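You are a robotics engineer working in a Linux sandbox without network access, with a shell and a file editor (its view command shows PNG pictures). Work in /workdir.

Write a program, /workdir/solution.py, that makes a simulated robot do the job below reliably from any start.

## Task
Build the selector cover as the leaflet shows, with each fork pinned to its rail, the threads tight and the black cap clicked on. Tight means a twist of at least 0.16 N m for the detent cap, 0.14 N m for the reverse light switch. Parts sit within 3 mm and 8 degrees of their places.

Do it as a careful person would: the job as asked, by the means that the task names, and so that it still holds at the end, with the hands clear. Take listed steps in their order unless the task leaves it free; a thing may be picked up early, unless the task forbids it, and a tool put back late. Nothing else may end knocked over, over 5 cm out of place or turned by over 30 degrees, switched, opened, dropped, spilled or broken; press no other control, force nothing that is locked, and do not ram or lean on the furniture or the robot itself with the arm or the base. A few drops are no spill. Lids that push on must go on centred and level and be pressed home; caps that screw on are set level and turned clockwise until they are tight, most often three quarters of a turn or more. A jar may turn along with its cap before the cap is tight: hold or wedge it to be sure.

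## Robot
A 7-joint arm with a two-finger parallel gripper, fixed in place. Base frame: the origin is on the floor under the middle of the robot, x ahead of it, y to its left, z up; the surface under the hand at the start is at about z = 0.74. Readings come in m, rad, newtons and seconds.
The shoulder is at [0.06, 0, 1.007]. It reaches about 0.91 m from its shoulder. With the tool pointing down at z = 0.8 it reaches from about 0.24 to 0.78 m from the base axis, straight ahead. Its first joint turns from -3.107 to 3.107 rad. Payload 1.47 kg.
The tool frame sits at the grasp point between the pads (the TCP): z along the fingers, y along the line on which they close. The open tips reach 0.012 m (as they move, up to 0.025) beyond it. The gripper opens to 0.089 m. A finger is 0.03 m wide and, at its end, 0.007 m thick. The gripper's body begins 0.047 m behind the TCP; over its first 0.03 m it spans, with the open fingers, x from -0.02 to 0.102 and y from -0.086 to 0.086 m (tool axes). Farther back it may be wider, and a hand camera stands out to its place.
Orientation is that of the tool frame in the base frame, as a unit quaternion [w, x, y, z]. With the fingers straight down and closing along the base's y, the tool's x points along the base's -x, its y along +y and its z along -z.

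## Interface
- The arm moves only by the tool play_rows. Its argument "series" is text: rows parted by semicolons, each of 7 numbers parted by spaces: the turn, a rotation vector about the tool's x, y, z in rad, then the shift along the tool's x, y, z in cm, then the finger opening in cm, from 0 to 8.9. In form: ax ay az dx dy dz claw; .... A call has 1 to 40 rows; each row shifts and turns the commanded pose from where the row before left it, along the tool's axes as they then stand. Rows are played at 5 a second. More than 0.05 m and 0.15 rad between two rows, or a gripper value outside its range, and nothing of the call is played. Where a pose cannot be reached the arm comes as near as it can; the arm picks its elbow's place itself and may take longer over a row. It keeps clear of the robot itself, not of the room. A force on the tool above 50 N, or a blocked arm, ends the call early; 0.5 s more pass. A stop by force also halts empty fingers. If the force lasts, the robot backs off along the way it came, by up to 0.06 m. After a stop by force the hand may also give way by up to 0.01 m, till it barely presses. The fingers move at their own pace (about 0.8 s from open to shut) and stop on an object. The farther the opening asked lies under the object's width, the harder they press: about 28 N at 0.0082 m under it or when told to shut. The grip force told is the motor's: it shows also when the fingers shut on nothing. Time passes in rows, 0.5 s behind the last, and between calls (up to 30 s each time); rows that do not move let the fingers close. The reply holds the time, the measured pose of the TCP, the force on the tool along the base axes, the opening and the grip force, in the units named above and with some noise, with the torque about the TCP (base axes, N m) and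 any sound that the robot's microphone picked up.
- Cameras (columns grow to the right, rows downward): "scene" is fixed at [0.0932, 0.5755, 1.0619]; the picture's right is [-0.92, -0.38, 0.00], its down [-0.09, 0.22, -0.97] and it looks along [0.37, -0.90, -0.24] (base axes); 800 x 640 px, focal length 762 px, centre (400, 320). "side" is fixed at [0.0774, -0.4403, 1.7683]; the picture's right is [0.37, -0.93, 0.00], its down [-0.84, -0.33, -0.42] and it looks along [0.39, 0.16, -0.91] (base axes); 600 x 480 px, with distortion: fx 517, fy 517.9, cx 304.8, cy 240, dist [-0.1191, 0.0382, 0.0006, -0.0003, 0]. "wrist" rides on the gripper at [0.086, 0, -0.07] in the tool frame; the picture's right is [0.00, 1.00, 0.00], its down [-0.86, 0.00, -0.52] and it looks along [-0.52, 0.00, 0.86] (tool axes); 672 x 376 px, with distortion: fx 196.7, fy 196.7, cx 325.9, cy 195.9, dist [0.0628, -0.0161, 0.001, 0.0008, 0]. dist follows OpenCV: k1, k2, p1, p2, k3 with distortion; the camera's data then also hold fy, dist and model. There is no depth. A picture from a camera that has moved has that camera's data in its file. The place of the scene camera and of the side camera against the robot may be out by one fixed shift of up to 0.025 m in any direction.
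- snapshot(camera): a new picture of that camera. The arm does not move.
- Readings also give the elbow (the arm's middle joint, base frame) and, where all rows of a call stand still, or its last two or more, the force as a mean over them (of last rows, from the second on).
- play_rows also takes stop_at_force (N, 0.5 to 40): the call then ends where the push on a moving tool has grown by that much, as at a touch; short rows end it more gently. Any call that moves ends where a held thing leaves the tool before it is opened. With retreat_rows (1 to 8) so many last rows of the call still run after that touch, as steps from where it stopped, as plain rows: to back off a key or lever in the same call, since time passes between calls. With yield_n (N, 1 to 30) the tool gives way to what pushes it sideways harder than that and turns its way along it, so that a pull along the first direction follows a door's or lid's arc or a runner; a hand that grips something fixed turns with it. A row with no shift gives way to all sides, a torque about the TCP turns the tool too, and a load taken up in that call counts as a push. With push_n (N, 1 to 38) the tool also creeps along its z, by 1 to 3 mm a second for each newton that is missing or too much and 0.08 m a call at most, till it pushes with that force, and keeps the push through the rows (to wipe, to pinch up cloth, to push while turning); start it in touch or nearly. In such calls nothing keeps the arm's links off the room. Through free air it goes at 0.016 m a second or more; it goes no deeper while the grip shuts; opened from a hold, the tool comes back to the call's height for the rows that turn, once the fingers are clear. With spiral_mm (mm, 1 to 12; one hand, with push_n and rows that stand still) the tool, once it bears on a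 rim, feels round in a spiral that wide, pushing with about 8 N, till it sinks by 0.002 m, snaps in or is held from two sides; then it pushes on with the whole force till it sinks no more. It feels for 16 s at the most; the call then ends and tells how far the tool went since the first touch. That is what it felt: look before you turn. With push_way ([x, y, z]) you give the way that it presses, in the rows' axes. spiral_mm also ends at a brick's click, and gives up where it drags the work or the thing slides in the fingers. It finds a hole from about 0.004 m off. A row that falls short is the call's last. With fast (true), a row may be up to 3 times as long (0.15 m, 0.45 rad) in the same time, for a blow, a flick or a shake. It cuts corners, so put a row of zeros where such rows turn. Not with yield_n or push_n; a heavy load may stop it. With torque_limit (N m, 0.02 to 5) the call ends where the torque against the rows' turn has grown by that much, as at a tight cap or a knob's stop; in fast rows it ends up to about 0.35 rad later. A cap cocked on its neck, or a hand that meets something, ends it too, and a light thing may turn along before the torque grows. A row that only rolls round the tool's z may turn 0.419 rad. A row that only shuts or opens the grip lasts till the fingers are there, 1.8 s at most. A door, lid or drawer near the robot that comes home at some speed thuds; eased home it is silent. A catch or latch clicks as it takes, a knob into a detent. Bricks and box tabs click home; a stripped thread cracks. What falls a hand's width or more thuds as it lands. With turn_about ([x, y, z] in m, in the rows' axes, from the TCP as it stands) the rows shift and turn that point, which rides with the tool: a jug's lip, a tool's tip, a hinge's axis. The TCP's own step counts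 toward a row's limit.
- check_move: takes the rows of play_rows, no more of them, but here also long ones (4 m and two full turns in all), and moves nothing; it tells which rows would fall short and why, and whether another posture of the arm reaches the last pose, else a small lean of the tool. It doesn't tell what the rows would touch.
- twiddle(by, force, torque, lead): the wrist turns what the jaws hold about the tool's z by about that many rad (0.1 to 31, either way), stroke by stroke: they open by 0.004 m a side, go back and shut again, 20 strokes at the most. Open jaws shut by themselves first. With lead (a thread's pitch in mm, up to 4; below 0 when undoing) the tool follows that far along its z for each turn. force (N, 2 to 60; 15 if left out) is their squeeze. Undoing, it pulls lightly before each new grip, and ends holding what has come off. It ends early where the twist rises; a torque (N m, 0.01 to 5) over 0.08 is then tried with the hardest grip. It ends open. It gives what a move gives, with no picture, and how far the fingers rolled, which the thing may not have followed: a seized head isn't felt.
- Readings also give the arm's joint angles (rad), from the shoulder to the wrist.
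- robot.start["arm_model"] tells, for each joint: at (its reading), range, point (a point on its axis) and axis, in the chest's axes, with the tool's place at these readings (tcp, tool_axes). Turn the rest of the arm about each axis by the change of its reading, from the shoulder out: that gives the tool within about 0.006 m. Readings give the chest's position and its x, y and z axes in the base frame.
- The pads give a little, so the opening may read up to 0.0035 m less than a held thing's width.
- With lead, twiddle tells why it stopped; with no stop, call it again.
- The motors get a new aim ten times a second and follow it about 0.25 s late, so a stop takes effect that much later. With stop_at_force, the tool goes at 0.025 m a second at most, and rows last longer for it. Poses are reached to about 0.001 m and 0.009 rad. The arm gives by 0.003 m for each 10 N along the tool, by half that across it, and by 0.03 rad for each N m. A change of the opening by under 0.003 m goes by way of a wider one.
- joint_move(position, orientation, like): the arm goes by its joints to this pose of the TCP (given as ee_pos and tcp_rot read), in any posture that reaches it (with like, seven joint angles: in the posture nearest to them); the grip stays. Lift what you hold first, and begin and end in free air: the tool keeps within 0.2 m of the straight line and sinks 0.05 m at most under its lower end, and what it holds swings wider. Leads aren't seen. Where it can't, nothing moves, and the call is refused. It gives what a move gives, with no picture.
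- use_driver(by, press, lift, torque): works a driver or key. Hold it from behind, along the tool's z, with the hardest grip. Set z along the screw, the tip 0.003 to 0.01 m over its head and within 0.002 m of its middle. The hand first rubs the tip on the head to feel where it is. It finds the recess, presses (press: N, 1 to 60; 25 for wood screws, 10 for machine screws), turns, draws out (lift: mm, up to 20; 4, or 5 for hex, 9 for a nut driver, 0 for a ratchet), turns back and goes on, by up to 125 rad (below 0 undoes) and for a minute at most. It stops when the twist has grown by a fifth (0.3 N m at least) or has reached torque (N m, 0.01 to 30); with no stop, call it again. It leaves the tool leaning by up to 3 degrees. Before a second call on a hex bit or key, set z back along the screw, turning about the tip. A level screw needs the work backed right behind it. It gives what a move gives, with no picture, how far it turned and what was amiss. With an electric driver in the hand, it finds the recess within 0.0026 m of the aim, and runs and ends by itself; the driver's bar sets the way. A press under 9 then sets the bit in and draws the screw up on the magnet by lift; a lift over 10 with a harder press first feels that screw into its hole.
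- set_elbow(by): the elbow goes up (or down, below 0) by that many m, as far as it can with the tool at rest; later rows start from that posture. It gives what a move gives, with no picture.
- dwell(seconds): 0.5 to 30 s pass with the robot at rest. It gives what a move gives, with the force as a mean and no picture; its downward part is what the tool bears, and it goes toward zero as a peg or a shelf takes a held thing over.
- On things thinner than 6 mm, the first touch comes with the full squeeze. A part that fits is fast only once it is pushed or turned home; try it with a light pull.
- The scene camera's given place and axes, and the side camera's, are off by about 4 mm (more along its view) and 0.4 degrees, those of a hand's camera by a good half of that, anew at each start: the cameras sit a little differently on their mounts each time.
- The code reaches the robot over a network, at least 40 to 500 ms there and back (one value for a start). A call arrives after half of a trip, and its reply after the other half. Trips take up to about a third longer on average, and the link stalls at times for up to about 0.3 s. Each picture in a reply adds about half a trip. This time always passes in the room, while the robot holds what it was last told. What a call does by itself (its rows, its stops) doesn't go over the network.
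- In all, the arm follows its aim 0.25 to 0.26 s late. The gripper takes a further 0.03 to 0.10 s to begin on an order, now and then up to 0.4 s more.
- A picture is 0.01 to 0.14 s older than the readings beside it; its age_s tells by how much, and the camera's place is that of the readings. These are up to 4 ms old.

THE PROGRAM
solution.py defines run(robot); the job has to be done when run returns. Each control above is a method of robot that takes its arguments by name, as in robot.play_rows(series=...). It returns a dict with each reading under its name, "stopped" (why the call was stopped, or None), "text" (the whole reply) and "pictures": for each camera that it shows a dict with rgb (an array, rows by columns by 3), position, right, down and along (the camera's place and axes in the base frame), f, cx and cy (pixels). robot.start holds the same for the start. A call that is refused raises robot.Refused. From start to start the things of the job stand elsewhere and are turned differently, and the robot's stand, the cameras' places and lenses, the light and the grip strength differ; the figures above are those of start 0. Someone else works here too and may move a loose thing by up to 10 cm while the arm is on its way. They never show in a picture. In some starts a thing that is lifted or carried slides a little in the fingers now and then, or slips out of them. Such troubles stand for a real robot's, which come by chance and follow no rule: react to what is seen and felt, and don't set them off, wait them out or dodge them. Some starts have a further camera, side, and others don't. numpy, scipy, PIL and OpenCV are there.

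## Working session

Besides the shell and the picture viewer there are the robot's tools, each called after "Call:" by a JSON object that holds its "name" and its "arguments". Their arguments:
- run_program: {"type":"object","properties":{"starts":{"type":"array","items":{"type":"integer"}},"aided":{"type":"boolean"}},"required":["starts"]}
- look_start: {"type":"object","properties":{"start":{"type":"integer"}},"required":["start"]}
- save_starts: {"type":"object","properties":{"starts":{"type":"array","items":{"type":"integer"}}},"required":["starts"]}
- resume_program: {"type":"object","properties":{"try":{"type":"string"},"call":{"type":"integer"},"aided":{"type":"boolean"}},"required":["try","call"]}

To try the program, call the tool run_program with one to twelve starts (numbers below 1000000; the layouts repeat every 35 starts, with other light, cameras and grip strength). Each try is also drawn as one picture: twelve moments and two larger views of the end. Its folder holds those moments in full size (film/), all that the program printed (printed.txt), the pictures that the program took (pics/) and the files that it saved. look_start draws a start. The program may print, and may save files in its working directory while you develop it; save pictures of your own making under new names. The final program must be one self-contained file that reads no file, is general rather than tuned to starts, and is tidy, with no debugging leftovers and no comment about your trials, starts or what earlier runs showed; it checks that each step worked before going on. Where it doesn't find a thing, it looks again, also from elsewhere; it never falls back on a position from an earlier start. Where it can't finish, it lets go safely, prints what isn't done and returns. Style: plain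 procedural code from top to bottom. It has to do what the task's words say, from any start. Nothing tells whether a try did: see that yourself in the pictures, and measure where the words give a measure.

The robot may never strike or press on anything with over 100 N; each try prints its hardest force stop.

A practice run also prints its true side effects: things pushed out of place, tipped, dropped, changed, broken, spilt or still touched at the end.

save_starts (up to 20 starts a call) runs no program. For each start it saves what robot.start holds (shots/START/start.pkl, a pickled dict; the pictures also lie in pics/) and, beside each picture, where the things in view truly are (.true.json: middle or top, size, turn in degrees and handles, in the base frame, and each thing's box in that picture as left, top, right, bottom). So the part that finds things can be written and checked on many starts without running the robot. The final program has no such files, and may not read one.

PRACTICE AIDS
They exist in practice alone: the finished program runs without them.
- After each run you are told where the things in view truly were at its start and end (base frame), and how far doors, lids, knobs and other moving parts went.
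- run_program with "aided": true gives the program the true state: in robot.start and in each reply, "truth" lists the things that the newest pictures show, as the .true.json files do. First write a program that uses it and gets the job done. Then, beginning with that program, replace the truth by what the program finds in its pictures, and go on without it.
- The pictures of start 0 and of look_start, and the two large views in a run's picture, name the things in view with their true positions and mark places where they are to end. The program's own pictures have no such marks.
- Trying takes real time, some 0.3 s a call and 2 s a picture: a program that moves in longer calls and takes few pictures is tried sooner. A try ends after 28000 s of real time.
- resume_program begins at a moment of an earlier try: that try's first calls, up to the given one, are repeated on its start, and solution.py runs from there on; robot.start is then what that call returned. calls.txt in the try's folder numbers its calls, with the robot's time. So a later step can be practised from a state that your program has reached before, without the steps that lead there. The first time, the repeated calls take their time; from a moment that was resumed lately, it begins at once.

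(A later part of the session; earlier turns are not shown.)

```bash
cd /workdir; cat src/d_fitting.py src/e_finding.py
```

```text
# ---------------------------------------------------------------- fitting shapes to pictures

CAMERA = pose([0.0856, 0, -0.0704], axes_from([-0.5171, 0, 0.8559], Y))


def view_of(picture, opening):
    """A hand camera picture with its lens, its stated pose and the pixels that the hand leaves free."""
    right, along = np.array(picture['right']), np.array(picture['along'])
    view = Record(rgb=np.ascontiguousarray(picture['rgb']), dist=picture.get('dist', np.zeros(5)),
                  stated=pose(picture['position'], axes_from(along, right)), opening=opening,
                  focal=np.array([picture['f'], picture.get('fy', picture['f'])]),
                  centre=np.array([picture['cx'], picture['cy']]))
    view.tool = view.stated @ inverse(CAMERA)
    view.free = np.ones(view.rgb.shape[:2], np.uint8)
    for piece in hand_pieces(opening)[:-1]:
        draw(view, view.free, apply(inverse(CAMERA), piece.corners), 0)
    return view


def draw(view, canvas, corners, value):
    """Fills the outline of a convex piece whose corners are given in the camera's frame."""
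    if len(corners) < 20:
        corners = np.linspace(corners[:, None], corners[None], 9).reshape(-1, 3)
    ahead = corners[corners[:, 2] > 0.015]
    if len(ahead):
        cv2.fillConvexPoly(canvas, cv2.convexHull(project(view, ahead).round().astype(np.int32)), value)


def project(view, points):
    """Pixels of points that are given in the camera's frame."""
    k1, k2, p1, p2 = view.dist[:4]
    depth = np.maximum(points[..., 2], 0.005)
    x, y = points[..., 0] / depth, points[..., 1] / depth
    r2 = np.minimum(x * x + y * y, 4.0)
    gain = 1 + r2 * (k1 + k2 * r2) + 2 * (p1 * y + p2 * x) * (r2 < 4)
    return np.stack([x * gain + p2 * r2, y * gain + p1 * r2], -1) * view.focal + view.centre


def eye_of(cell, view):
    return view.stated @ cell.mount


def pixels_of(cell, view, points):
    return project(view, apply(inverse(eye_of(cell, view)), points))


def sample(image, pixels, smooth=True):
    """Values of an image at any array of pixels; zero outside of it."""
    flat = np.float32(pixels).reshape(-1, 2)
    grid = np.resize(flat, (len(flat) // 512 + 1, 512, 2))
    values = cv2.remap(image, grid, None, cv2.INTER_LINEAR if smooth else cv2.INTER_NEAREST)
    return values.reshape((-1,) + image.shape[2:])[:len(flat)].reshape(pixels.shape[:-1] + image.shape[2:])


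def in_sight(cell, view, points, things):
    """Which points are in the picture, with neither the hand nor one of the things in front."""
    clear = sample(view.free, pixels_of(cell, view, points), False) > 0
    eye = eye_of(cell, view)[:3, 3]
    for thing in things:
        back = inverse(thing.pose)
        clear[clear] = ~hidden_by(thing.shape, apply(back, points[clear]), apply(back, eye))
    return clear


def facing_edges(shape, eye):
    """Edge samples that are turned toward an eye given in the shape's frame."""
    front = np.einsum('ik,ijk->ij', eye - shape.edges[:, 0], shape.edges[:, 2:]) > 0
    return np.flatnonzero(np.where(shape.smooth, front[:, 0] != front[:, 1], front.any(1)))


def seen_edges(cell, view, thing, others):
    index = facing_edges(thing.shape, apply(inverse(thing.pose), eye_of(cell, view)[:3, 3]))
    return index[in_sight(cell, view, apply(thing.pose, thing.shape.edges[index, 0]), [thing, *others])]


def match_edges(cell, view, thing, index, reach):
    """Searches across each edge sample for the nearest step in colour, up to `reach` pixels."""
    eye = eye_of(cell, view)
    points = apply(thing.pose, thing.shape.edges[index, 0])
    stretch = thing.shape.edges[index, 1] @ thing.pose[:3, :3].T
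    across = unit(np.cross(points - eye[:3, 3], stretch))
    here, aside, ahead = pixels_of(cell, view, np.stack([points, points + across * 1e-4, points + stretch]))
    normal = unit((ahead - here)[:, ::-1] * [1, -1])
    scale = np.sum((aside - here) * normal, 1) / 1e-4
    steps = np.arange(-reach - 1, reach + 1.1, 0.5)
    line = here[:, None] + steps[:, None] * normal[:, None]
    beside = 0.7 * unit(ahead - here)[:, None]
    colours = sum(np.float32(sample(view.rgb, line + k * beside)) for k in (-1, 0, 1)) / 3
    slope = np.linalg.norm(colours[:, 2:] - colours[:, :-2], axis=2) / np.sqrt(colours[:, 1:-1].mean(2) + 20)
    before, peak, after = slope[:, :-2], slope[:, 1:-1], slope[:, 2:]
    merit = ((peak >= before) & (peak > after)) * np.sqrt(peak) * np.exp(-(steps[2:-2] / reach) ** 2)
    best = (np.arange(len(index)), merit.argmax(1))
    fine = 0.25 * (after[best] - before[best]) / np.maximum(2 * peak[best] - before[best] - after[best], 1e-6)
    strength = np.where(merit[best] > 0, peak[best] ** 2 / (peak[best] ** 2 + 1), 0)
    return Record(points=points, across=across * scale[:, None], eye=eye, strength=strength,
                  off=steps[2:-2][best[1]] + np.clip(fine, -0.25, 0.25),
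                  length=np.minimum(np.linalg.norm(ahead - here, axis=1), 3))


def nudged(T, step, about):
    return shifted(turned(T, step[3:], about), step[:3])


def fit(cell, views, thing, play, others=(), reaches=(5, 3, 2, 1.5), mount_play=None):
    """Moves a thing until its edges lie on those in the views; returns the share that does.

    `play` is the 6 x 6 covariance of its pose (shift, then turn about its middle, in base axes).
    With `mount_play` the camera's seat on the hand is corrected along with it.
    """
    size = 6 if mount_play is None else 12
    prior = np.zeros((size, size))
    prior[:6, :6] = np.linalg.inv(play)
    if mount_play is not None:
        prior[6:, 6:] = np.linalg.inv(mount_play)
    moved, support = np.zeros(size), 0.0
    for stage, reach in enumerate(reaches):
        if stage % 2 == 0:
            seen = [(view, seen_edges(cell, view, thing, others)) for view in views]
        found = [match_edges(cell, view, thing, index, reach) for view, index in seen if len(index)]
        if not found:
            return 0.0
        middle = apply(thing.pose, thing.shape.middle)
        J = np.vstack([np.hstack([m.across, np.cross(m.points - middle, m.across), -m.across @ m.eye[:3, :3],
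                                  np.cross(m.across, m.points - m.eye[:3, 3]) @ m.eye[:3, :3]])[:, :size] for m in found])
        off, strength, length = (np.concatenate([getattr(m, k) for m in found]) for k in ('off', 'strength', 'length'))
        step = np.zeros(size)
        for width in np.array([0.7, 0.45, 0.3, 0.3]) * reach:
            weight = 0.2 * strength * length / (1 + ((off - J @ step) / width) ** 2) ** 2
            information = prior + J.T @ (J * weight[:, None])
            step = np.linalg.solve(information, J.T @ (weight * off) - prior @ moved)
        moved += step
        thing.pose = nudged(thing.pose, step[:6], middle)
        if mount_play is not None:
            cell.mount = cell.mount @ pose(step[6:9], turn(step[9:]))
        support = np.sum(length * strength * np.exp(-(off - J @ step) ** 2)) / length.sum()
        thing.doubt, thing.outline = np.linalg.inv(information)[:6, :6], length.sum()
    return support


def spread(shift, tilt=0.0, yaw=None, lift=None):
    """Covariance of a pose from its likely errors in millimetres and degrees."""
    errors = [shift * MM, shift * MM, (shift if lift is None else lift) * MM,
              tilt * DEG, tilt * DEG, (tilt if yaw is None else yaw) * DEG]
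    return np.diag(np.square(errors) + 1e-12)


# ---------------------------------------------------------------- finding things

WOOD, GREY, BLACK, GOLD, RED, BLUE, GREEN = range(7)
SHOWS_AS = {'grey': (0.4, 1, 0.6, 0, 0, 0.1, 0), 'steel': (0.6, 1, 0.6, 0.1, 0, 0.1, 0),
            'black': (0.1, 0.5, 1, 0, 0, 0.1, 0), 'gold': (0.3, 0.1, 0.2, 1, 0, 0, 0),
            'red': (0, 0, 0, 0, 1, 0, 0), 'navy': (0.1, 0.2, 0.3, 0, 0, 1, 0), 'green': (0, 0, 0.1, 0, 0, 0, 1)}
COUNTS = {'pin': 2, 'switch': 1, 'spring': 2, 'cap': 2, 'big fork': 1, 'interlock': 1,
          'rail': 2, 'small fork': 1, 'breather': 1, 'plunger': 2}
UNSURE = 101
CORNER, SIDE = np.array([-0.9, -1.0, 0]), 2000


def logs_of(view):
    return np.log(cv2.GaussianBlur(np.float32(view.rgb), (0, 0), 0.7) + 4)


def tones_of(view):
    """The tone of each pixel, with the wood of the bench as the measure of light and colour cast."""
    if not hasattr(view, 'tones'):
        logs = logs_of(view)
        warm, green, light = np.moveaxis(logs @ np.float32([[1, -0.5, 0.33], [0, 1, 0.33], [-1, -0.5, 0.33]]), -1, 0)
        wood, level = (abs(warm - 0.58) < 0.25) & (abs(green - 0.11) < 0.05) & (light > 4.4), 5.0
        if wood.mean() > 0.05:
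            warm, green, level = warm - np.median(warm[wood]) + 0.56, green - np.median(green[wood]) + 0.09, np.median(light[wood])
        tests = {GREEN: (green > 0.2) & (logs[..., 1] > logs[..., 0] + 0.2), RED: (green < -0.15) & (warm > 0.3),
                 BLUE: warm < -0.2, GOLD: green > 0.16, BLACK: light < level - 0.85, GREY: warm < 0.22}
        view.tones = np.uint8(np.select(list(tests.values()), list(tests), WOOD))
    return view.tones


def backdrop_of(cell, view):
    """What each pixel would show without the parts: 0 the bench, 1 a board's face, 2 something else."""
    backdrop, back = np.zeros_like(view.free), inverse(eye_of(cell, view))
    ground = apply(back @ cell.bench, np.stack(np.meshgrid(np.arange(-0.8, 0.8, 0.02), np.arange(-0.5, 0.001, 0.02), 0), -1))
    draw(view, backdrop, ground.reshape(-1, 3), 2)
    for thing in cell.boards + cell.large:
        for k, piece in enumerate(thing.shape.solids):
            draw(view, backdrop, apply(back @ thing.pose, piece.corners), 2)
            if k == 0 and 'board' in thing.name:
                draw(view, backdrop, apply(back @ thing.pose, piece.corners[piece.corners[:, 2] > 0]), 1)
    return np.where(cv2.dilate(np.uint8((backdrop == 2) | (view.free == 0)), np.ones((5, 5))), 2, backdrop)


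def cues_of(cell, view):
    """For each pixel: its tone, how far it stands out from the backdrop, and the direction of the edge there."""
    if not hasattr(view, 'cues'):
        logs, tones, backdrop = logs_of(view), tones_of(view), backdrop_of(cell, view)
        odd = np.full(tones.shape, UNSURE / 255)
        for surface, tone in enumerate((WOOD, GREY)):
            plain = np.dstack([logs, np.ones_like(logs[..., 0])]) * ((backdrop == surface) & (tones == tone))[..., None]
            plain = cv2.GaussianBlur(cv2.resize(plain, None, fx=1 / 8, fy=1 / 8, interpolation=cv2.INTER_AREA), (0, 0), 3)
            ground = cv2.resize(plain[..., :3] / (plain[..., 3:] + 1e-9), tones.shape[::-1])
            apart = np.linalg.norm(logs - ground, axis=2) + 0.2 * (tones != tone)
            odd = np.where(backdrop == surface, np.clip((apart - 0.2) / 0.3, 0, 1), odd)
        dx, dy = (cv2.Sobel(logs, cv2.CV_32F, *order) for order in ((1, 0), (0, 1)))
        doubled = np.stack([(dx * dx - dy * dy).sum(2), (2 * dx * dy).sum(2)], -1)
        doubled = cv2.GaussianBlur(doubled / (np.linalg.norm(doubled, axis=2, keepdims=True) + 0.4), (0, 0), 1.2)
        doubled[backdrop == 2] *= 0.5
        view.cues = np.uint8(np.dstack([tones, 255 * odd, 127 + 127 * doubled]).round())
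    return view.cues


def grid(step):
    """Points over the whole bench plane, rows along y and columns along x."""
    ticks = np.arange(step / 2, SIDE, step) * MM
    return CORNER + np.stack(np.broadcast_arrays(ticks, ticks[:, None], TABLE), -1)


def heights_of(things):
    """A map in cells of 1 mm of how high the things stand over the bench (mm)."""
    heights = np.zeros((SIDE, SIDE), np.uint16)
    pieces = [(apply(thing.pose, piece.corners) - CORNER - TABLE * Z) / MM for thing in things for piece in thing.shape.solids]
    for corners in sorted(pieces, key=lambda corners: corners[:, 2].max()):
        outline = cv2.convexHull(np.int32(8 * corners[:, :2] - 4))
        cv2.fillConvexPoly(heights, outline, max(1, round(corners[:, 2].max())), shift=3)
    return heights


def height_at(heights, points):
    """The map's height under the points, in the base frame."""
    return TABLE + MM * sample(heights, (points[..., :2] - CORNER[:2]) / MM - 0.5, False)


def widened(heights, by):
    return cv2.dilate(heights, cv2.getStructuringElement(cv2.MORPH_ELLIPSE, (2 * by + 1, 2 * by + 1)))


def tone_plan(cell, views, things=()):
    """A plan of the bench in cells of 5 mm: for each tone, the share of the views that show it there."""
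    points = grid(5).reshape(-1, 3) + 0.005 * Z
    votes = np.zeros((7, len(points)), np.float32)
    for view in views:
        far = np.linalg.norm(points - view.stated[:3, 3], axis=1)
        index = np.flatnonzero(far < 2 * (view.stated[2, 3] - TABLE))
        index = index[in_sight(cell, view, points[index], things)]
        tones = sample(tones_of(view), pixels_of(cell, view, points[index]), False)
        votes[tones, index] += far[index] ** -4
    return (votes / (votes.sum(0) + 1e-6)).reshape(7, SIDE // 5, SIDE // 5)


def likely_spots(plan, shape, depth, count):
    """Poses at which a large thing's tones, with wood around them, match the plan best.

    Only what lies before y = `depth` in the thing's own frame is compared.
    """
    outline = shape.corners[ConvexHull(shape.corners[:, :2]).vertices]
    ring = np.vstack([np.linspace(a, b, int(np.linalg.norm(b - a) / 0.005) + 1) + 0.012 * unit(np.cross(b - a, Z))
                      for a, b in zip(outline, np.roll(outline, -1, 0))])
    tops = {tone: shape.skin[(shape.skin[:, 1, 2] > 0.3) & (shape.paints == paint), 0] for tone, paint in ((GREY, 'grey'), (BLUE, 'blue'))}
    probes = {tone: points[points[:, 1] < depth] for tone, points in {WOOD: ring, **tops}.items() if len(points)}
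    bins, places, peaks = np.arange(-47.5, 48) * 0.005, grid(5), []
    for yaw in np.arange(0, 360, 5) * DEG:
        match = 0
        for tone, points in probes.items():
            x, y, _ = turn(yaw * Z) @ points.T
            match += cv2.filter2D(plan[tone], -1, np.histogram2d(y, x, bins)[0] / len(points))
        peak = (match == cv2.dilate(match, np.ones((15, 15)))) & (match > 0.7 * match.max())
        peaks += [(value / len(probes), pose(place, turn(yaw * Z))) for value, place in zip(match[peak], places[peak])]
    return distinct(peaks, count, 0.04, 0.3)


def distinct(rated, count, shift, angle):
    """The best of pairs of merit and pose, no two of them alike."""
    merits, poses, kept = np.array([merit for merit, _ in rated], float), np.array([T for _, T in rated]), []
    while len(kept) < count and np.isfinite(merits).any():
        merit, T = rated[merits.argmax()]
        kept.append((merit, T))
        near = np.linalg.norm(poses[:, :3, 3] - T[:3, 3], axis=1) < shift
        merits[near & (np.sum(poses[:, :3, :3] * T[:3, :3], (1, 2)) > 1 + 2 * np.cos(angle))] = -np.inf
    return kept


def thing_at(cell, name, T):
    return Record(name=name, shape=cell.shapes[name], pose=T, placed=False, merit=0, misses=0, twist=0)


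def middle_of(thing):
    return apply(thing.pose, thing.shape.middle)


def nearest_views(cell, views, point, count, things=()):
    clear = [view for view in views if in_sight(cell, view, point[None], things)[0]]
    return sorted(clear, key=lambda view: np.linalg.norm(view.stated[:3, 3] - point))[:count]


def find_fixture(cell, views, plan, name, count):
    """Finds the cover, a board or the leaflet; returns None where nothing fits."""
    found = []
    for match, T in likely_spots(plan, cell.shapes[name], 0.025 if name == 'leaflet' else 1, count):
        thing = thing_at(cell, name, T)
        support = fit(cell, nearest_views(cell, views, T[:3, 3], 4), thing, spread(10, 0, 3, 0), reaches=(8, 6, 4, 3, 2, 1.5))
        thing.merit = support * match
        if thing.merit > 0.25:
            found.append(thing)
    return max(found, key=lambda thing: thing.merit, default=None)


def best_views(cell, views, points, things, count=4):
    """For each view, the points of which it is one of the nearest clear views."""
    far = np.array([np.linalg.norm(points - view.stated[:3, 3], axis=1) for view in views], np.float32)
    for view, row in zip(views, far):
        near = row < 0.5
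        near[near] = in_sight(cell, view, points[near], things)
        row[~near] = np.inf
    return np.isfinite(far) & (far <= np.sort(far, 0)[:count][-1])


def odd_patches(cell, views, places, things):
    """Small groups of the places where something stands out, each with its views and the paints that show there."""
    odd, shows = np.zeros(len(places), bool), np.zeros((len(places), len(SHOWS_AS)))
    table = np.array(list(SHOWS_AS.values())).T
    for height in (0.006, 0.016, 0.028):
        points = places + height * Z
        chosen = best_views(cell, views, points, things)
        votes, paints = np.zeros(len(places)), np.zeros_like(shows)
        for view, index in zip(views, chosen):
            tone, seen = sample(cues_of(cell, view), pixels_of(cell, view, points[index]), False).T[:2]
            votes[index] += np.select([seen > UNSURE, seen < UNSURE], [1, -1.5])
            paints[index] += table[tone]
        odd |= votes > 1
        shows = np.maximum(shows, paints / np.maximum(chosen.sum(0), 1)[:, None])
    places, shows, patches = places[odd], shows[odd], []
    _, numbers, sizes = np.unique(places[:, :2] // 0.024, axis=0, return_inverse=True, return_counts=True)
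    for number in np.flatnonzero(sizes > 2):
        group = places[numbers == number]
        near = nearest_views(cell, views, group.mean(0) + 0.01 * Z, 3, things)
        if len(near) > 1:
            patches.append(Record(places=group, views=near, shows=dict(zip(SHOWS_AS, shows[numbers == number].max(0)))))
    return patches


def rests_of(name):
    """The ways in which a part may rest, as turns about its x and y and a lift: first the usual ones, then the others."""
    if name == 'rail':
        usual, others = [(-1, 0), (-1, 90), (-5, 0)], [(5, 0), (-5, 90), (5, 90), (0, 0, 6), (2, 0)]
    elif 'fork' in name:
        usual, others = [(0, 0)], [(20, 0), (-20, 0), (0, 20), (0, -20), (-80, 0), (90, 0), (125, 0), (0, 70), (0, -70), (0, 100), (0, -100)]
    else:
        usual, others = [(0, 0), (90, 0)], [(40, 0), (65, 0), (115, 0), (180, 0)]
    return [[pose(sum(lift) * MM * Z, turn(pitch * DEG * X) @ turn(roll * DEG * Y)) for pitch, roll, *lift in rests] for rests in (usual, others)]


def lookalikes(thing):
    """Other poses in which the part would fill nearly the same space."""
    turns = {'rail': [Y * np.pi / 2], 'cap': [X * np.pi], 'plunger': [X * np.pi],
             'breather': [X * np.pi, X * np.pi / 2, -X * np.pi / 2, Y * np.pi / 2, -Y * np.pi / 2]}.get(thing.name, [])
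    return [thing.pose @ turned(pose(), vector, thing.shape.middle) for vector in turns]


def cues_near(cell, view, pixels, moves):
    """The cues at each of the pixels, moved by each of the moves."""
    height, width = view.free.shape
    starts = np.int32(np.clip(pixels, 0, [width - 1, height - 1]).round() @ [1, width])
    packed = cues_of(cell, view).view(np.uint32).take(starts[..., None] + np.int32(moves.round() @ [1, width]), mode='clip')
    return packed[..., None].view(np.uint8)


def match(cell, views, shape, poses, shifts):
    """How well the views show a shape's paints, and its edges, for each pose moved by each small shift."""
    mixed = np.random.default_rng(0).permutation
    spots, index = mixed(len(shape.skin))[:30], mixed(len(shape.edges))[:450 if shape.smooth.mean() > 0.3 else 180]
    core = shape.skin[spots, 0] - 0.0015 * shape.skin[spots, 1]
    table = np.array([SHOWS_AS[paint] for paint in shape.paints[spots]], np.float32)
    place, stretch, *faces = shape.edges[index].transpose(1, 0, 2)
    middle = apply(poses.mean(0), shape.middle)
    paints, edges, outline = 0, 0, 5
    for view in views:
        seen = inverse(eye_of(cell, view)) @ poses
        moves = pixels_of(cell, view, middle + shifts) - pixels_of(cell, view, middle)
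        inner, starts, ends = (points @ seen[:, :3, :3].transpose(0, 2, 1) + seen[:, None, :3, 3] for points in (core, place, place + stretch))
        cues = cues_near(cell, view, project(view, inner), moves)
        paints += np.mean(table[np.arange(len(core))[:, None], cues[..., 0]] * (cues[..., 1] + np.float32(85)), 1) / 340
        one, other = (inverse(seen)[:, :3, 3] @ normal.T > np.sum(place * normal, 1) for normal in faces)
        k, e = np.nonzero(np.where(shape.smooth[index], one != other, one | other))
        here, ahead = project(view, starts[k, e]), project(view, ends[k, e])
        (u, v), length = unit(ahead - here).T, sample(view.free, here, False) * np.minimum(np.linalg.norm(ahead - here, axis=1), 3)
        cues = cues_near(cell, view, here, moves)
        for channel, weight in ((2, v * v - u * u), (3, -2 * u * v)):
            sums = sparse.csr_array((np.float32(weight * length / 127), (k, np.arange(len(k)))), (len(poses), len(k)))
            edges += sums @ (cues[..., channel] - np.float32(127))
        outline += np.bincount(k, length, len(poses))[:, None]
    return paints / len(views), edges / outline


def best_matches(cell, views, shape, poses, shifts, count):
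    paints, edges = match(cell, views, shape, poses, shifts)
    merit = np.sqrt(paints) * edges
    return [(merit[k].max(), shifted(poses[k], shifts[merit[k].argmax()])) for k in np.argsort(-merit.max(1))[:count]]


def mark_of(cell, name):
    """The paint by which a part is best told, and a spot that has it."""
    shape = cell.shapes[name]
    paint, spot = {'rail': ('black', (0, -12, 0)), 'pin': ('red', (0, 0, 29)), 'switch': ('green', (0, 0, 27))}.get(
        name, (shape.paints[0], (0, 0, 12) if 'fork' in name else shape.middle / MM))
    return paint, np.array(spot) * MM


def likely_poses(cell, name, rests, patches):
    """Tries a part's rests, turned every way, on each patch; returns the best poses with their merit."""
    shape, rated, (paint, spot) = cell.shapes[name], [], mark_of(cell, name)
    for rest in rests:
        corners = (shape.corners - spot) @ rest[:3, :3].T
        upright = name in round_pieces() and abs(rest[2, 2]) > 0.999
        count = (12 if name == 'switch' else 1) if upright else int(np.clip(2 * np.pi * abs(corners[:, :2]).max() / 0.005, 16, 110))
        axes = turn(np.outer(np.arange(count) * 2 * np.pi / count, Z)) @ rest[:3, :3]
        poses = pose(rest[:3, 3] - axes @ spot - corners[:, 2].min() * Z, axes)
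        for patch in patches:
            if patch.shows[paint] > (0.55 if paint == 'black' else 0.45):
                middle = patch.places.mean(0)
                rated += best_matches(cell, patch.views, shape, shifted(poses, middle), patch.places - middle, 4)
    return rated


def jiggled(cell, views, shape, T):
    """The best of small shifts and turns of a pose, with its merit."""
    shifts, turns = np.random.default_rng(0).normal(0, 0.0018, (2, 40, 3)) * (np.arange(40) > 0)[:, None]
    return best_matches(cell, views, shape, T @ pose(shape.middle, turn(1.5 * turns / shape.radius)) @ pose(-shape.middle), shifts, 1)[0]


def weigh(cell, views, thing, others, play):
    """Fits a part to its nearest views and rates it; `merit` is 0.45 or more where it is right."""
    near = nearest_views(cell, views, middle_of(thing), 4, others)
    thing.merit = thing.evidence = 0
    support = fit(cell, near, thing, play, others, reaches=(4, 3, 2, 1.5)) if len(near) > 1 else 0
    if support:
        thing.merit = support * np.sqrt(match(cell, near, thing.shape, thing.pose[None], np.zeros((1, 3)))[0].item())
        thing.evidence = (support - 0.3) * thing.outline / len(near)
    return thing.merit


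def best_twin(cell, views, thing, others, play):
    """Weighs a part, and returns it or the lookalike of it that the views bear out better."""
    if weigh(cell, views, thing, others, play) < 0.3:
        return thing
    twins = [Record(**vars(thing) | {'pose': T}) for T in lookalikes(thing)]
    twins = [twin for twin in twins if weigh(cell, views, twin, others, play) > 0.8 * thing.merit]
    return max([thing] + twins, key=lambda twin: twin.evidence)


def overlap(one, other):
    """Whether a good share of the smaller of two things lies within the other, or hard by it."""
    small, large = sorted((one, other), key=lambda thing: thing.shape.radius)
    points = apply(inverse(large.pose) @ small.pose, small.shape.skin[::5, 0])
    return np.mean(depth_in(large.shape, points).max(1) > -0.001) > 0.3


def fits_of(cell, views, name, rests, patches, others):
    """Fits a part to the likeliest poses that other things leave free."""
    shape, rated = cell.shapes[name], []
    for _, T in distinct(likely_poses(cell, name, rests, patches), 24, 0.01, 0.5):
        near = nearest_views(cell, views, apply(T, shape.middle), 3, others)
        if near and not any(overlap(thing_at(cell, name, T), other) for other in others):
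            rated.append(jiggled(cell, near, shape, T))
    return [best_twin(cell, views, thing_at(cell, name, T), others, spread(3, 12)) for _, T in distinct(rated, 5, 0.008, 0.5)]


def find_parts(cell, views, places, wanted, others):
    """Finds as many of the wanted parts (a list of names) on the places as it can; also returns the patches left over."""
    wanted, found, fits = list(wanted), [], []
    patches = odd_patches(cell, views, places[height_at(widened(heights_of(others), 2), places) <= places[:, 2]], others)
    for stage, least in ((0, 0.5), (1, 0.5), (None, 0.36)):
        for name in [name for name in COUNTS if name in wanted]:
            if stage is not None:
                fits += fits_of(cell, views, name, rests_of(name)[stage], patches, others + found)
            for thing in sorted(fits, key=lambda thing: -thing.merit):
                if thing.name == name and name in wanted and thing.merit > least and not any(overlap(thing, other) for other in found):
                    wanted.remove(name)
                    found.append(thing)
            taken = widened(heights_of(found), 6)
            patches = [patch for patch in patches if np.mean(height_at(taken, patch.places) > TABLE) < 0.8]
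    return found, patches


def find_bench(cell, views):
    """The bench's frame: on its front edge between the boards, with y toward the back."""
    frame = pose(np.mean([board.pose[:3, 3] for board in cell.boards], 0), cell.boards[0].pose[:3, :3])
    depths = np.arange(-0.3, -0.13, 0.002)
    points = apply(frame, np.stack(np.meshgrid(np.arange(-0.4, 0.4, 0.01), depths, 0), -1)[:, :, 0])
    steps = 0
    for view in views:
        pixels = pixels_of(cell, view, points)
        free = sample(view.free, pixels, False)
        steps += np.sum(np.diff(np.log(sample(view.rgb, pixels)[..., 0] + 4.0), axis=0) * free[1:] * free[:-1], 1)
    return frame @ pose((depths[steps.argmax()] + 0.001) * Y)


def map_bench(cell, views):
    """Where parts may lie (points on the bench and the boards), and a height map of the bulky things beside them."""
    covered = height_at(widened(heights_of(cell.boards + cell.large), 3), grid(5)) > TABLE
    bulky = (tone_plan(cell, views)[WOOD] < 0.1) & ~covered & (apply(inverse(cell.bench), grid(5))[..., 1] > 0.08)
    bulky = cv2.morphologyEx(np.uint8(bulky), cv2.MORPH_OPEN, cv2.getStructuringElement(cv2.MORPH_ELLIPSE, (21, 21)))
    clutter = cv2.resize(np.uint16(bulky) * 70, (SIDE, SIDE), interpolation=cv2.INTER_NEAREST)
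    places = grid(3).reshape(-1, 3)
    along, depth, _ = apply(inverse(cell.bench), places).T
    places = places[(abs(along) < 0.65) & (depth > -0.004) & (depth < 0.58) & (height_at(widened(clutter, 12), places) == TABLE)]
    over, near = (height_at(widened(heights_of(cell.boards), by), places) > TABLE for by in (0, 12))
    return np.vstack([places[~over], places[near] + 0.01 * Z]), clutter
```

```bash
cd /workdir; cat src/f_arm.py src/g_moving.py src/h_looking.py
```

```text
# ---------------------------------------------------------------- the arm

SHOULDER = np.array([0.06, 0, 1.007])
DOWN = np.diag([1.0, -1, -1])
WIDE = 0.089


def tool_of(reply):
    w, x, y, z = reply['tcp_rot']
    return pose(reply['ee_pos'], Rotation.from_quat([x, y, z, w]).as_matrix())


def stance_of(T):
    """A tool pose as the arm sees it: azimuth, radius, height, lean (two numbers) and spin."""
    offset = T[..., :3, 3] - SHOULDER
    azimuth = bearing(offset)
    R = turn(-azimuth[..., None] * Z) @ T[..., :3, :3]
    hinge = np.cross(-Z, R[..., 2])
    lean = unit(hinge) * np.arctan2(np.linalg.norm(hinge, axis=-1), -R[..., 2, 2])[..., None]
    spin = bearing((turn(-lean) @ R)[..., 0])
    return np.stack([azimuth, np.hypot(offset[..., 0], offset[..., 1]), T[..., 2, 3], lean[..., 0], lean[..., 1], spin], -1)


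def pose_at(stance):
    azimuth, radius, height, side, pitch, spin = np.moveaxis(np.asarray(stance, float), -1, 0)[..., None]
    place = SHOULDER * [1, 1, 0] + radius * heading(azimuth[..., 0]) + height * Z
    return pose(place, turn(azimuth * Z) @ turn(side * X + pitch * Y) @ turn(spin * Z) @ DOWN)


def chain(model, joints):
    """Tool poses, joint places and joint axes for rows of joint angles."""
    T = pose(np.tile(SHOULDER * Z, (len(joints), 1)))
    places, axes = [], []
    for angles, at, point, axis in zip(joints.T, model['at'], np.array(model['point']), unit(model['axis'])):
        places.append(T[:, :3, :3] @ point + T[:, :3, 3])
        axes.append(T[:, :3, :3] @ axis)
        R = turn((angles - at)[:, None] * axis)
        T = T @ pose(point - R @ point, R)
    tool = pose(model['tcp'], axes_from(model['tool_axes'][2], np.array(model['tool_axes'][0])))
    return T @ tool, np.stack(places, 1), np.stack(axes, 1)


def postures(model, targets):
    """Elbow-up joint angles for tool poses, the joints' places, and the room left to the arm's limits (rad)."""
    stance = stance_of(targets)
    joints = np.tile([0, 0.3, 0, 1.7, 0, 1.0, 0], (len(targets), 1))
    joints[:, 0], joints[:, 6] = stance[:, 0], -stance[:, 5]
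    for _ in range(14):
        tools, places, axes = chain(model, joints)
        miss = np.hstack([targets[:, :3, 3] - tools[:, :3, 3],
                          0.25 * turn_of(targets[:, :3, :3] @ tools[:, :3, :3].transpose(0, 2, 1))])
        J = np.concatenate([np.cross(axes, tools[:, None, :3, 3] - places), 0.25 * axes], 2)
        step = (J @ np.linalg.solve(J.transpose(0, 2, 1) @ J + 1e-5 * np.eye(6), miss[..., None]))[..., 0]
        joints += step / np.maximum(1, abs(step).max(1, keepdims=True) / 0.25)
    joints[:, 6] = wrap(joints[:, 6])
    low, high = np.array(model['range']).T
    room = np.minimum(np.minimum(joints - low, high - joints).min(1) - 0.1, joints[:, 3] - 0.55)
    return joints, places, np.where(np.linalg.norm(miss, axis=1) < 0.001, room, -1)


def unwound(stance, last_joint):
    """The stance with its spin counted the way that the arm's last joint gets there."""
    return stance + np.eye(6)[5] * 2 * np.pi * np.round((-last_joint - stance[5]) / (2 * np.pi))


def spaced(pose_of, step, twist=0.14):
    """Poses along a path (a function of 0 to 1) that are close enough to be rows."""
    count = 1
    while True:
        poses = [pose_of(f) for f in np.linspace(0, 1, count + 1)]
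        excess = (np.array([gap_between(a, b) for a, b in zip(poses, poses[1:])]) / [step, twist]).max()
        if excess <= 1:
            return poses[1:]
        count = max(count + 1, int(count * excess))


def line(A, B, step=0.02):
    swing = turn_of(B[:3, :3] @ A[:3, :3].T)
    return spaced(lambda f: pose(A[:3, 3] + f * (B[:3, 3] - A[:3, 3]), turn(f * swing) @ A[:3, :3]), step)


def rows_of(start, poses, opening):
    steps = [inverse(a) @ b for a, b in zip([start] + poses, poses)]
    return '; '.join(' '.join('%.6f' % v for v in (*turn_of(D[:3, :3]), *D[:3, 3] * 100, opening * 100)) for D in steps)


def note(cell, reply, aim=None):
    """Keeps a reply; without an aim, the tool's measured pose is the one that rows go on from."""
    cell.reply, cell.tool = reply, tool_of(reply)
    cell.aim, cell.in_step = (cell.tool, False) if aim is None else (aim, cell.in_step)
    cell.clicks += any(word in line for line in reply['text'].splitlines() if 'heard' in line for word in ('snap', 'click'))
    if cell.held and 'left the tool' in reply['text']:
        raise Setback(f'the {cell.held.name} slipped out of the fingers')


def play(cell, poses, **options):
    """Plays tool poses; returns why they were cut short, or None."""
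    for first in range(0, len(poses), 40):
        batch = poses[first:first + 40]
        reply = cell.robot.play_rows(series=rows_of(cell.aim, batch, cell.claw), **options)
        stop = reply['stopped'] or ('out of reach' if 'out of reach' in reply['text'] else None)
        note(cell, reply, None if stop or 'push_n' in options or 'yield_n' in options else batch[-1])
        if stop:
            return stop
    return None


def move(cell, poses, **options):
    stop = play(cell, poses, **options)
    if stop:
        raise Setback(f'a move was cut short: {stop}')


def set_claw(cell, opening):
    cell.claw = float(np.clip(opening, 0, WIDE))
    play(cell, [cell.aim] * 2)


def straighten(cell):
    """In free air, after a touch or a drift of the elbow: gives the arm a known aim and its usual posture."""
    joints = postures(cell.model, cell.tool[None])[0][0]
    if not cell.in_step or abs(cell.reply['joint angles'][2] - joints[2]) > 0.35:
        aim = cell.tool
        joints[6] += 2 * np.pi * round((cell.reply['joint angles'][6] - joints[6]) / (2 * np.pi))
        try:
            reply = cell.robot.joint_move(position=aim[:3, 3].tolist(), like=joints.tolist(),
                                          orientation=np.roll(Rotation.from_matrix(aim[:3, :3]).as_quat(), 1).tolist())
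        except cell.robot.Refused:
            return
        cell.in_step = True
        note(cell, reply, aim)


def settle(cell, T):
    """Takes up what is left between the tool and a pose that it was sent to."""
    for _ in range(3):
        miss, swing = T[:3, 3] - cell.tool[:3, 3], turn_of(T[:3, :3] @ cell.tool[:3, :3].T)
        if np.linalg.norm(miss * [1, 1, 0.5]) < 0.0005 and np.linalg.norm(swing) < 0.3 * DEG:
            return
        move(cell, line(cell.aim, nudged(cell.aim, 0.8 * np.concatenate([miss, swing]), cell.aim[:3, 3])))


# ---------------------------------------------------------------- moving clear of things

@cache
def hand_points(opening_mm):
    """Points over the fingers, over their links, and over the body with the camera."""
    pieces = hand_pieces(opening_mm * MM)
    shapes = shape_of(pieces[:4], 3.5), shape_of(pieces[4:6], 6), shape_of(pieces[6:], 9)
    return [np.vstack([shape.corners, shape.edges[:, 0], shape.skin[:, 0]]) for shape in shapes]


def chart_of(cell, parts):
    """Height maps of the fixtures and the given parts, widened by 1, 3 and 8 mm."""
    fine = widened(np.maximum(cell.clutter, heights_of(cell.boards + cell.large + parts)), 1)
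    near = widened(fine, 2)
    return Record(fine=fine, near=near, wide=widened(widened(near, 2), 3))


def rise(heights, poses, points):
    """How far each pose has to rise for points that ride on it to clear a height map."""
    needs = np.zeros(len(poses))
    for first in range(0, len(poses), 200):
        chunk = np.float32(poses[first:first + 200])
        places = np.float32(points) @ chunk[:, :3, :3].transpose(0, 2, 1) + chunk[:, None, :3, 3]
        needs[first:first + 200] = (height_at(heights, places) - places[..., 2]).max(1)
    return needs


def arm_room(cell, chart, poses):
    """The room that each pose leaves to the joints' limits; below 0 where the arm cannot take it or would hit something."""
    _, places, room = postures(cell.model, poses)
    ends = places[:, 3], places[:, 5], places[:, 6], poses[:, :3, 3] - 0.12 * poses[:, :3, 2]
    middles = np.concatenate([np.linspace(a, b, count, axis=1) for a, b, count in zip(ends, ends[1:], (12, 5, 3))], 1)
    around = np.vstack([0.055 * heading(np.arange(8) * np.pi / 4) - 0.025 * Z, -0.055 * Z])
    points = middles[:, :, None] + around
    return np.where((points[..., 2] > height_at(chart.wide, points)).all((1, 2)), room, -1)


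def headroom(cell, chart, poses):
    """How far each pose has to rise for the hand and its load to travel, also over parts that are not known."""
    if not hasattr(chart, 'travel'):
        chart.travel = np.maximum(cv2.dilate(chart.wide, np.ones((13, 13))) + 10, 60)
    openings = {round(cell.reply['grip_width'] / MM), round(cell.claw / MM)}
    points = [group[::3] for opening in openings for group in hand_points(opening)]
    if cell.held:
        points.append(apply(cell.held.in_hand, cell.held.shape.edges[::5, 0]))
    return rise(chart.travel, poses, np.vstack(points))


def aloft(cell, chart, T):
    return shifted(T, max(0, headroom(cell, chart, T[None])[0]) * Z)


def route(cell, chart, goal):
    """Poses from the aim to a goal: in toward the robot if need be, around it and out again, each leg as low as is clear."""
    start = unwound(stance_of(aloft(cell, chart, cell.aim)), cell.reply['joint angles'][6])
    end = unwound(stance_of(goal), postures(cell.model, goal[None])[0][0, 6])
    ways = []
    for radius in (None, 0.68, 0.6, 0.48, 0.36):
        stops = np.array([start, end] if radius is None else [start, start, end, end])
        stops[1:-1, 1] = np.minimum(stops[1:-1, 1], radius or 0)
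        legs = [np.linspace(a, b, 2 + int(np.max(abs(b - a) * [32, 50, 50, 8, 8, 6]))) for a, b in zip(stops, stops[1:])]
        for leg in legs:
            leg[:, 2] += max(0, headroom(cell, chart, pose_at(leg)).max() - 0.002)
        room = arm_room(cell, chart, pose_at(np.vstack(legs)))
        if room.min() > min(-0.08, max(room[0], -0.5) - 0.01):
            corners = np.vstack([leg[[0, -1]] for leg in legs])
            lift = corners[:, 2].max() - stops[:, 2].max()
            ways.append((3 * lift + abs(np.diff(stops[:, 1])).sum(), corners))
            if lift < 0.04:
                break
    if not ways:
        raise Setback('there is no clear way for the arm')
    corners = min(ways, key=lambda way: way[0])[1]
    legs = [spaced(lambda f: pose_at(a + f * (b - a)), 0.045) for a, b in zip(corners, corners[1:]) if abs(b - a).max() > 1e-4]
    return line(cell.aim, pose_at(corners[0]), 0.03) + sum(legs, []) + line(pose_at(corners[-1]), goal, 0.03)


def travel(cell, chart, T):
    """Takes the tool to a pose, or as low over it as it can travel."""
    cell.target = T
    if not cell.in_step:
        move(cell, line(cell.aim, aloft(cell, chart, cell.aim), 0.02))
    straighten(cell)
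    move(cell, route(cell, chart, aloft(cell, chart, T)))


# ---------------------------------------------------------------- looking

def look(cell):
    return view_of(cell.robot.snapshot(camera='wrist')['pictures']['wrist'], cell.reply['grip_width'])


def views_from(cell, chart, poses):
    views = []
    for T in poses:
        try:
            travel(cell, chart, T)
        except Setback:
            if cell.held:
                raise
        views.append(look(cell))
    return views


def screens(cell):
    """The things that may hide a part from the camera."""
    return cell.large + [part for part in cell.parts if part.placed]


def close_views(cell, point, count=3, least=0.12, spun=False):
    """Views of a point from nearby and from several sides; `spun` also has the camera turned between them."""
    cell.claw = cell.claw if cell.held else WIDE
    chart, azimuth = chart_of(cell, cell.parts), bearing(point - SHOULDER)
    rays = unit([(u, v, 1) for u, v in ((-0.6, -0.45), (0.6, -0.45), (0, -0.65), (-0.6, 0), (0.6, 0), (0, 0.1))]) @ CAMERA[:3, :3].T
    axes = np.array([turn((azimuth + spin) * Z) @ turn(-tilt * Y) @ DOWN for spin in np.arange(-5, 6) * 0.52 for tilt in (0, 0.25, 0.55)])
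    ways, eyes = (axes @ rays.T).transpose(0, 2, 1), axes @ CAMERA[:3, 3]
    distances = least + np.array([0, 0.02, 0.04, 0.07, 0.1, 0.14, 0.19])[:, None, None, None]
    poses = pose(point - distances * ways - eyes[:, None], axes[:, None]).reshape(len(distances), -1, 4, 4)
    clear = headroom(cell, chart, poses.reshape(-1, 4, 4)).reshape(len(distances), -1) < 0
    nearest, index = clear.argmax(0)[clear.any(0)], np.flatnonzero(clear.any(0))
    poses, ways, cost = poses[nearest, index], ways.reshape(-1, 3)[index], 12 * distances.ravel()[nearest]
    cost += np.where(arm_room(cell, chart, poses) > 0, 0, np.inf) + 3 * (ways[:, 2] > -0.7)
    for thing in cell.large:
        back = inverse(thing.pose)
        cost += [9 * hidden_by(thing.shape, apply(back, point[None]), apply(back @ T, CAMERA[:3, 3]))[0] for T in poses]
    spins, last, chosen = stance_of(poses)[:, 5], stance_of(cell.aim)[5], []
    while len(chosen) < count and np.isfinite(cost).any():
        k = np.argmin(cost + 0.3 * abs(spins - last))
        chosen.append(k)
        last = spins[k]
        cost += 3 * np.exp(-np.sum((ways - ways[k]) ** 2, 1) / 0.25) + spun * 4 * np.exp(-wrap(spins - last) ** 2)
    chosen.sort(key=lambda k: spins[k])
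    backward = chosen and 2 * stance_of(cell.aim)[5] > spins[chosen[0]] + spins[chosen[-1]]
    return views_from(cell, chart, poses[chosen[::-1] if backward else chosen])


def home_in(cell, views, thing, others=()):
    """Fits a flat-standing thing whose pose may be out by a centimetre."""
    tries = [thing_at(cell, thing.name, shifted(thing.pose, by)) for by in [0 * X, *0.007 * heading(np.arange(6) * np.pi / 3)]]
    supports = [fit(cell, views[:3], guess, spread(5, 0, 2, 0), others, reaches=(8, 6, 4, 3)) for guess in tries]
    thing.pose = tries[np.argmax(supports)].pose


def ring_views(cell, azimuths):
    """Views from over the height of the leaflet."""
    return views_from(cell, chart_of(cell, []), [pose_at([azimuth, 0.44, 1.09, 0, -0.55, 0]) for azimuth in azimuths])


def find_fixtures(cell, phase):
    """Finds the cover, the leaflet, the boards and the bench, and sets the camera's seat on the hand right."""
    move(cell, line(cell.aim, shifted(cell.aim, max(0, 1.09 - cell.aim[2, 3]) * Z)))
    first, views, cell.large, cell.boards = stance_of(tool_of(cell.robot.start))[0] + phase, [], [], []
    for azimuth in first + np.array([0, -0.6, 0.6, 1.2, -1.2, -1.8, 1.8]):
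        views += ring_views(cell, [wrap(azimuth)])
        cover = find_fixture(cell, views, tone_plan(cell, views), 'cover', 4)
        if cover:
            break
    else:
        raise Setback('the cover is not in sight')
    ring = bearing(cover.pose[:3, 3] - SHOULDER) + phase + np.linspace(-1.1, 1.1, 5)
    ring = [a for a in ring if min(abs(a - stance_of(view.tool)[0]) for view in views) > 0.2]
    views += ring_views(cell, ring[::1 if azimuth < np.mean(ring) else -1])
    plan = tone_plan(cell, views)
    cover, leaflet, *boards = (find_fixture(cell, views, plan, name, count)
                               for name, count in (('cover', 4), ('leaflet', 4), ('left board', 8), ('right board', 8)))
    if not (cover and leaflet and all(boards)):
        raise Setback('the cover, the leaflet and the parts boards are not all in sight')
    cell.cover, cell.large, cell.boards, cover.lost = cover, [cover, leaflet], boards, False
    near = close_views(cell, apply(cover.pose, 0.04 * Z), 5, spun=True)
    mount_play = np.diag(np.square([0.002, 0.002, 0.005, 0.005, 0.005, 0.005]))
    home_in(cell, near, cover)
    if fit(cell, near + views[-2:], cover, spread(5, 0, 2, 0), reaches=(8, 6, 4, 3, 2, 1.5, 1.5), mount_play=mount_play) < 0.55:
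        cell.mount = np.eye(4)
        raise Setback('the cover does not match its close views')
    for thing in [leaflet] + boards:
        fit(cell, nearest_views(cell, views + near, thing.pose[:3, 3], 5), thing, spread(3, 0, 1, 0))
    cell.bench = find_bench(cell, views)
    cell.places, cell.clutter = map_bench(cell, views)


def missing(cell):
    have = [part.name for part in cell.parts]
    return [name for name, count in COUNTS.items() for _ in range(count - have.count(name))]


def survey(cell, phase=0.0):
    """Sweeps the bench in arcs and finds the loose parts afresh."""
    chart, middle, poses = chart_of(cell, cell.parts), bearing(cell.cover.pose[:3, 3] - SHOULDER), []
    spots = cell.places[::40][height_at(chart.wide, cell.places[::40]) < TABLE + 0.06]
    for arc, (radius, pitch) in enumerate(((0.35, 0), (0.46, 0.25), (0.6, 0.45), (0.74, 0.55))):
        azimuths = middle + (np.arange(-12, 13) + phase) * 0.17 / radius
        tools = pose_at([(azimuth, radius, TABLE, 0, -pitch, 0) for azimuth in azimuths if abs(azimuth - middle) < 1.45])
        tools[:, :2, 3] -= (tools[:, :3, :3] @ CAMERA[:3, 3])[:, :2]
        tools[:, 2, 3] += np.maximum(headroom(cell, chart, tools), 0.1)
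        useful = np.sum(np.linalg.norm((tools[:, None, :3, 3] - spots)[..., :2], axis=2) < 0.12, 1) > 15
        poses += list(tools[useful & (tools[:, 2, 3] < TABLE + 0.2) & (arm_room(cell, chart, tools) > 0)][::(-1) ** arc])
    views = views_from(cell, chart, poses)
    cell.parts, cell.leads = [part for part in cell.parts if part.placed], []
    find_loose(cell, views, cell.places)


def find_loose(cell, views, places):
    """Adds the missing parts that the views show on the places, and keeps what else stands out as leads."""
    found, patches = find_parts(cell, views, places, missing(cell), cell.large + cell.parts)
    cell.parts += found
    leads = [Record(point=patch.places.mean(0), shows=patch.shows) for patch in sorted(patches, key=lambda patch: -len(patch.places))]
    cell.leads = leads + [lead for lead in cell.leads if np.linalg.norm(places - lead.point, axis=1).min() > 0.01]


def forget(cell, part):
    cell.parts = [other for other in cell.parts if other is not part]


def refresh(cell, views, point, radius):
    """Brings what is known of the loose parts around a point up to date."""
    for part in [part for part in cell.parts if not part.placed and np.linalg.norm(middle_of(part) - point) < radius]:
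        others = cell.large + [other for other in cell.parts if other is not part]
        if len(nearest_views(cell, views, middle_of(part), 2, others)) > 1:
            forget(cell, part)
            part = best_twin(cell, views, part, others, spread(2, 6))
            if part.merit > 0.4:
                cell.parts.append(part)
    if missing(cell):
        find_loose(cell, views, cell.places[np.linalg.norm((cell.places - point)[:, :2], axis=1) < radius])


def loose(cell, name):
    return sorted((part for part in cell.parts if part.name == name and not part.placed), key=lambda part: part.misses - part.merit)


def closely_seen(cell, name, point):
    """The loose part of this kind that close views show at or near a point, or None."""
    for least, radius in ((0.12, 0.07), (0.22, 0.14)):
        refresh(cell, close_views(cell, point, 3, least), point, radius)
        near = [(np.linalg.norm(middle_of(part) - point), k) for k, part in enumerate(loose(cell, name))]
        if near and min(near)[0] < radius:
            return loose(cell, name)[min(near)[1]] if least == 0.12 and min(near)[0] < 0.04 else None
    return None


def locate(cell, name):
    """A loose part of this kind, just seen from close by; looks further afield as long as there is none."""
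    paint, followed, surveys = mark_of(cell, name)[0], 0, 0
    for _ in range(16):
        leads = [lead for lead in cell.leads if lead.shows[paint] > 0.45]
        if loose(cell, name):
            part = closely_seen(cell, name, middle_of(loose(cell, name)[0]))
            if part:
                return part
        elif leads and followed < 4:
            followed += 1
            refresh(cell, close_views(cell, leads[0].point + 0.01 * Z), leads[0].point, 0.07)
            cell.leads = [lead for lead in cell.leads if np.linalg.norm(lead.point - leads[0].point) > 0.04]
        elif surveys < 2:
            followed, surveys = 0, surveys + 1
            survey(cell, surveys * 0.4)
    raise Setback(f'no {name} is in sight')


def track_cover(cell, views):
    """Follows the cover, and the parts in it, if it has shifted; a setback if the views do not show it where they should."""
    cover = thing_at(cell, 'cover', cell.cover.pose)
    others = cell.parts + [cell.held] * bool(cell.held)
    if sum(in_sight(cell, view, apply(cover.pose, cover.shape.edges[::9, 0]), []).mean() for view in views) < 0.3:
        return
    if fit(cell, views, cover, spread(1.5, 0, 1, 0), others, reaches=(4, 3, 2, 1.5)) < 0.55:
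        home_in(cell, views, cover, others)
        cell.cover.lost = fit(cell, views, cover, spread(3, 0, 2, 0), others, reaches=(4, 3, 2, 1.5)) < 0.5
        if cell.cover.lost:
            raise Setback('the cover is not where it was')
    move_cover(cell, cover.pose)
    cell.cover.lost = False


def move_cover(cell, T):
    for part in cell.parts:
        if part.placed:
            part.pose = T @ inverse(cell.cover.pose) @ part.pose
    cell.cover.pose = T


def refind_cover(cell):
    """Finds the cover again after it has been moved."""
    views = close_views(cell, cell.cover.pose[:3, 3], 3, 0.3)
    cover = find_fixture(cell, views, tone_plan(cell, views), 'cover', 6)
    if cover:
        move_cover(cell, cover.pose)
    track_cover(cell, close_views(cell, apply(cell.cover.pose, 0.04 * Z), 3, 0.16))
```

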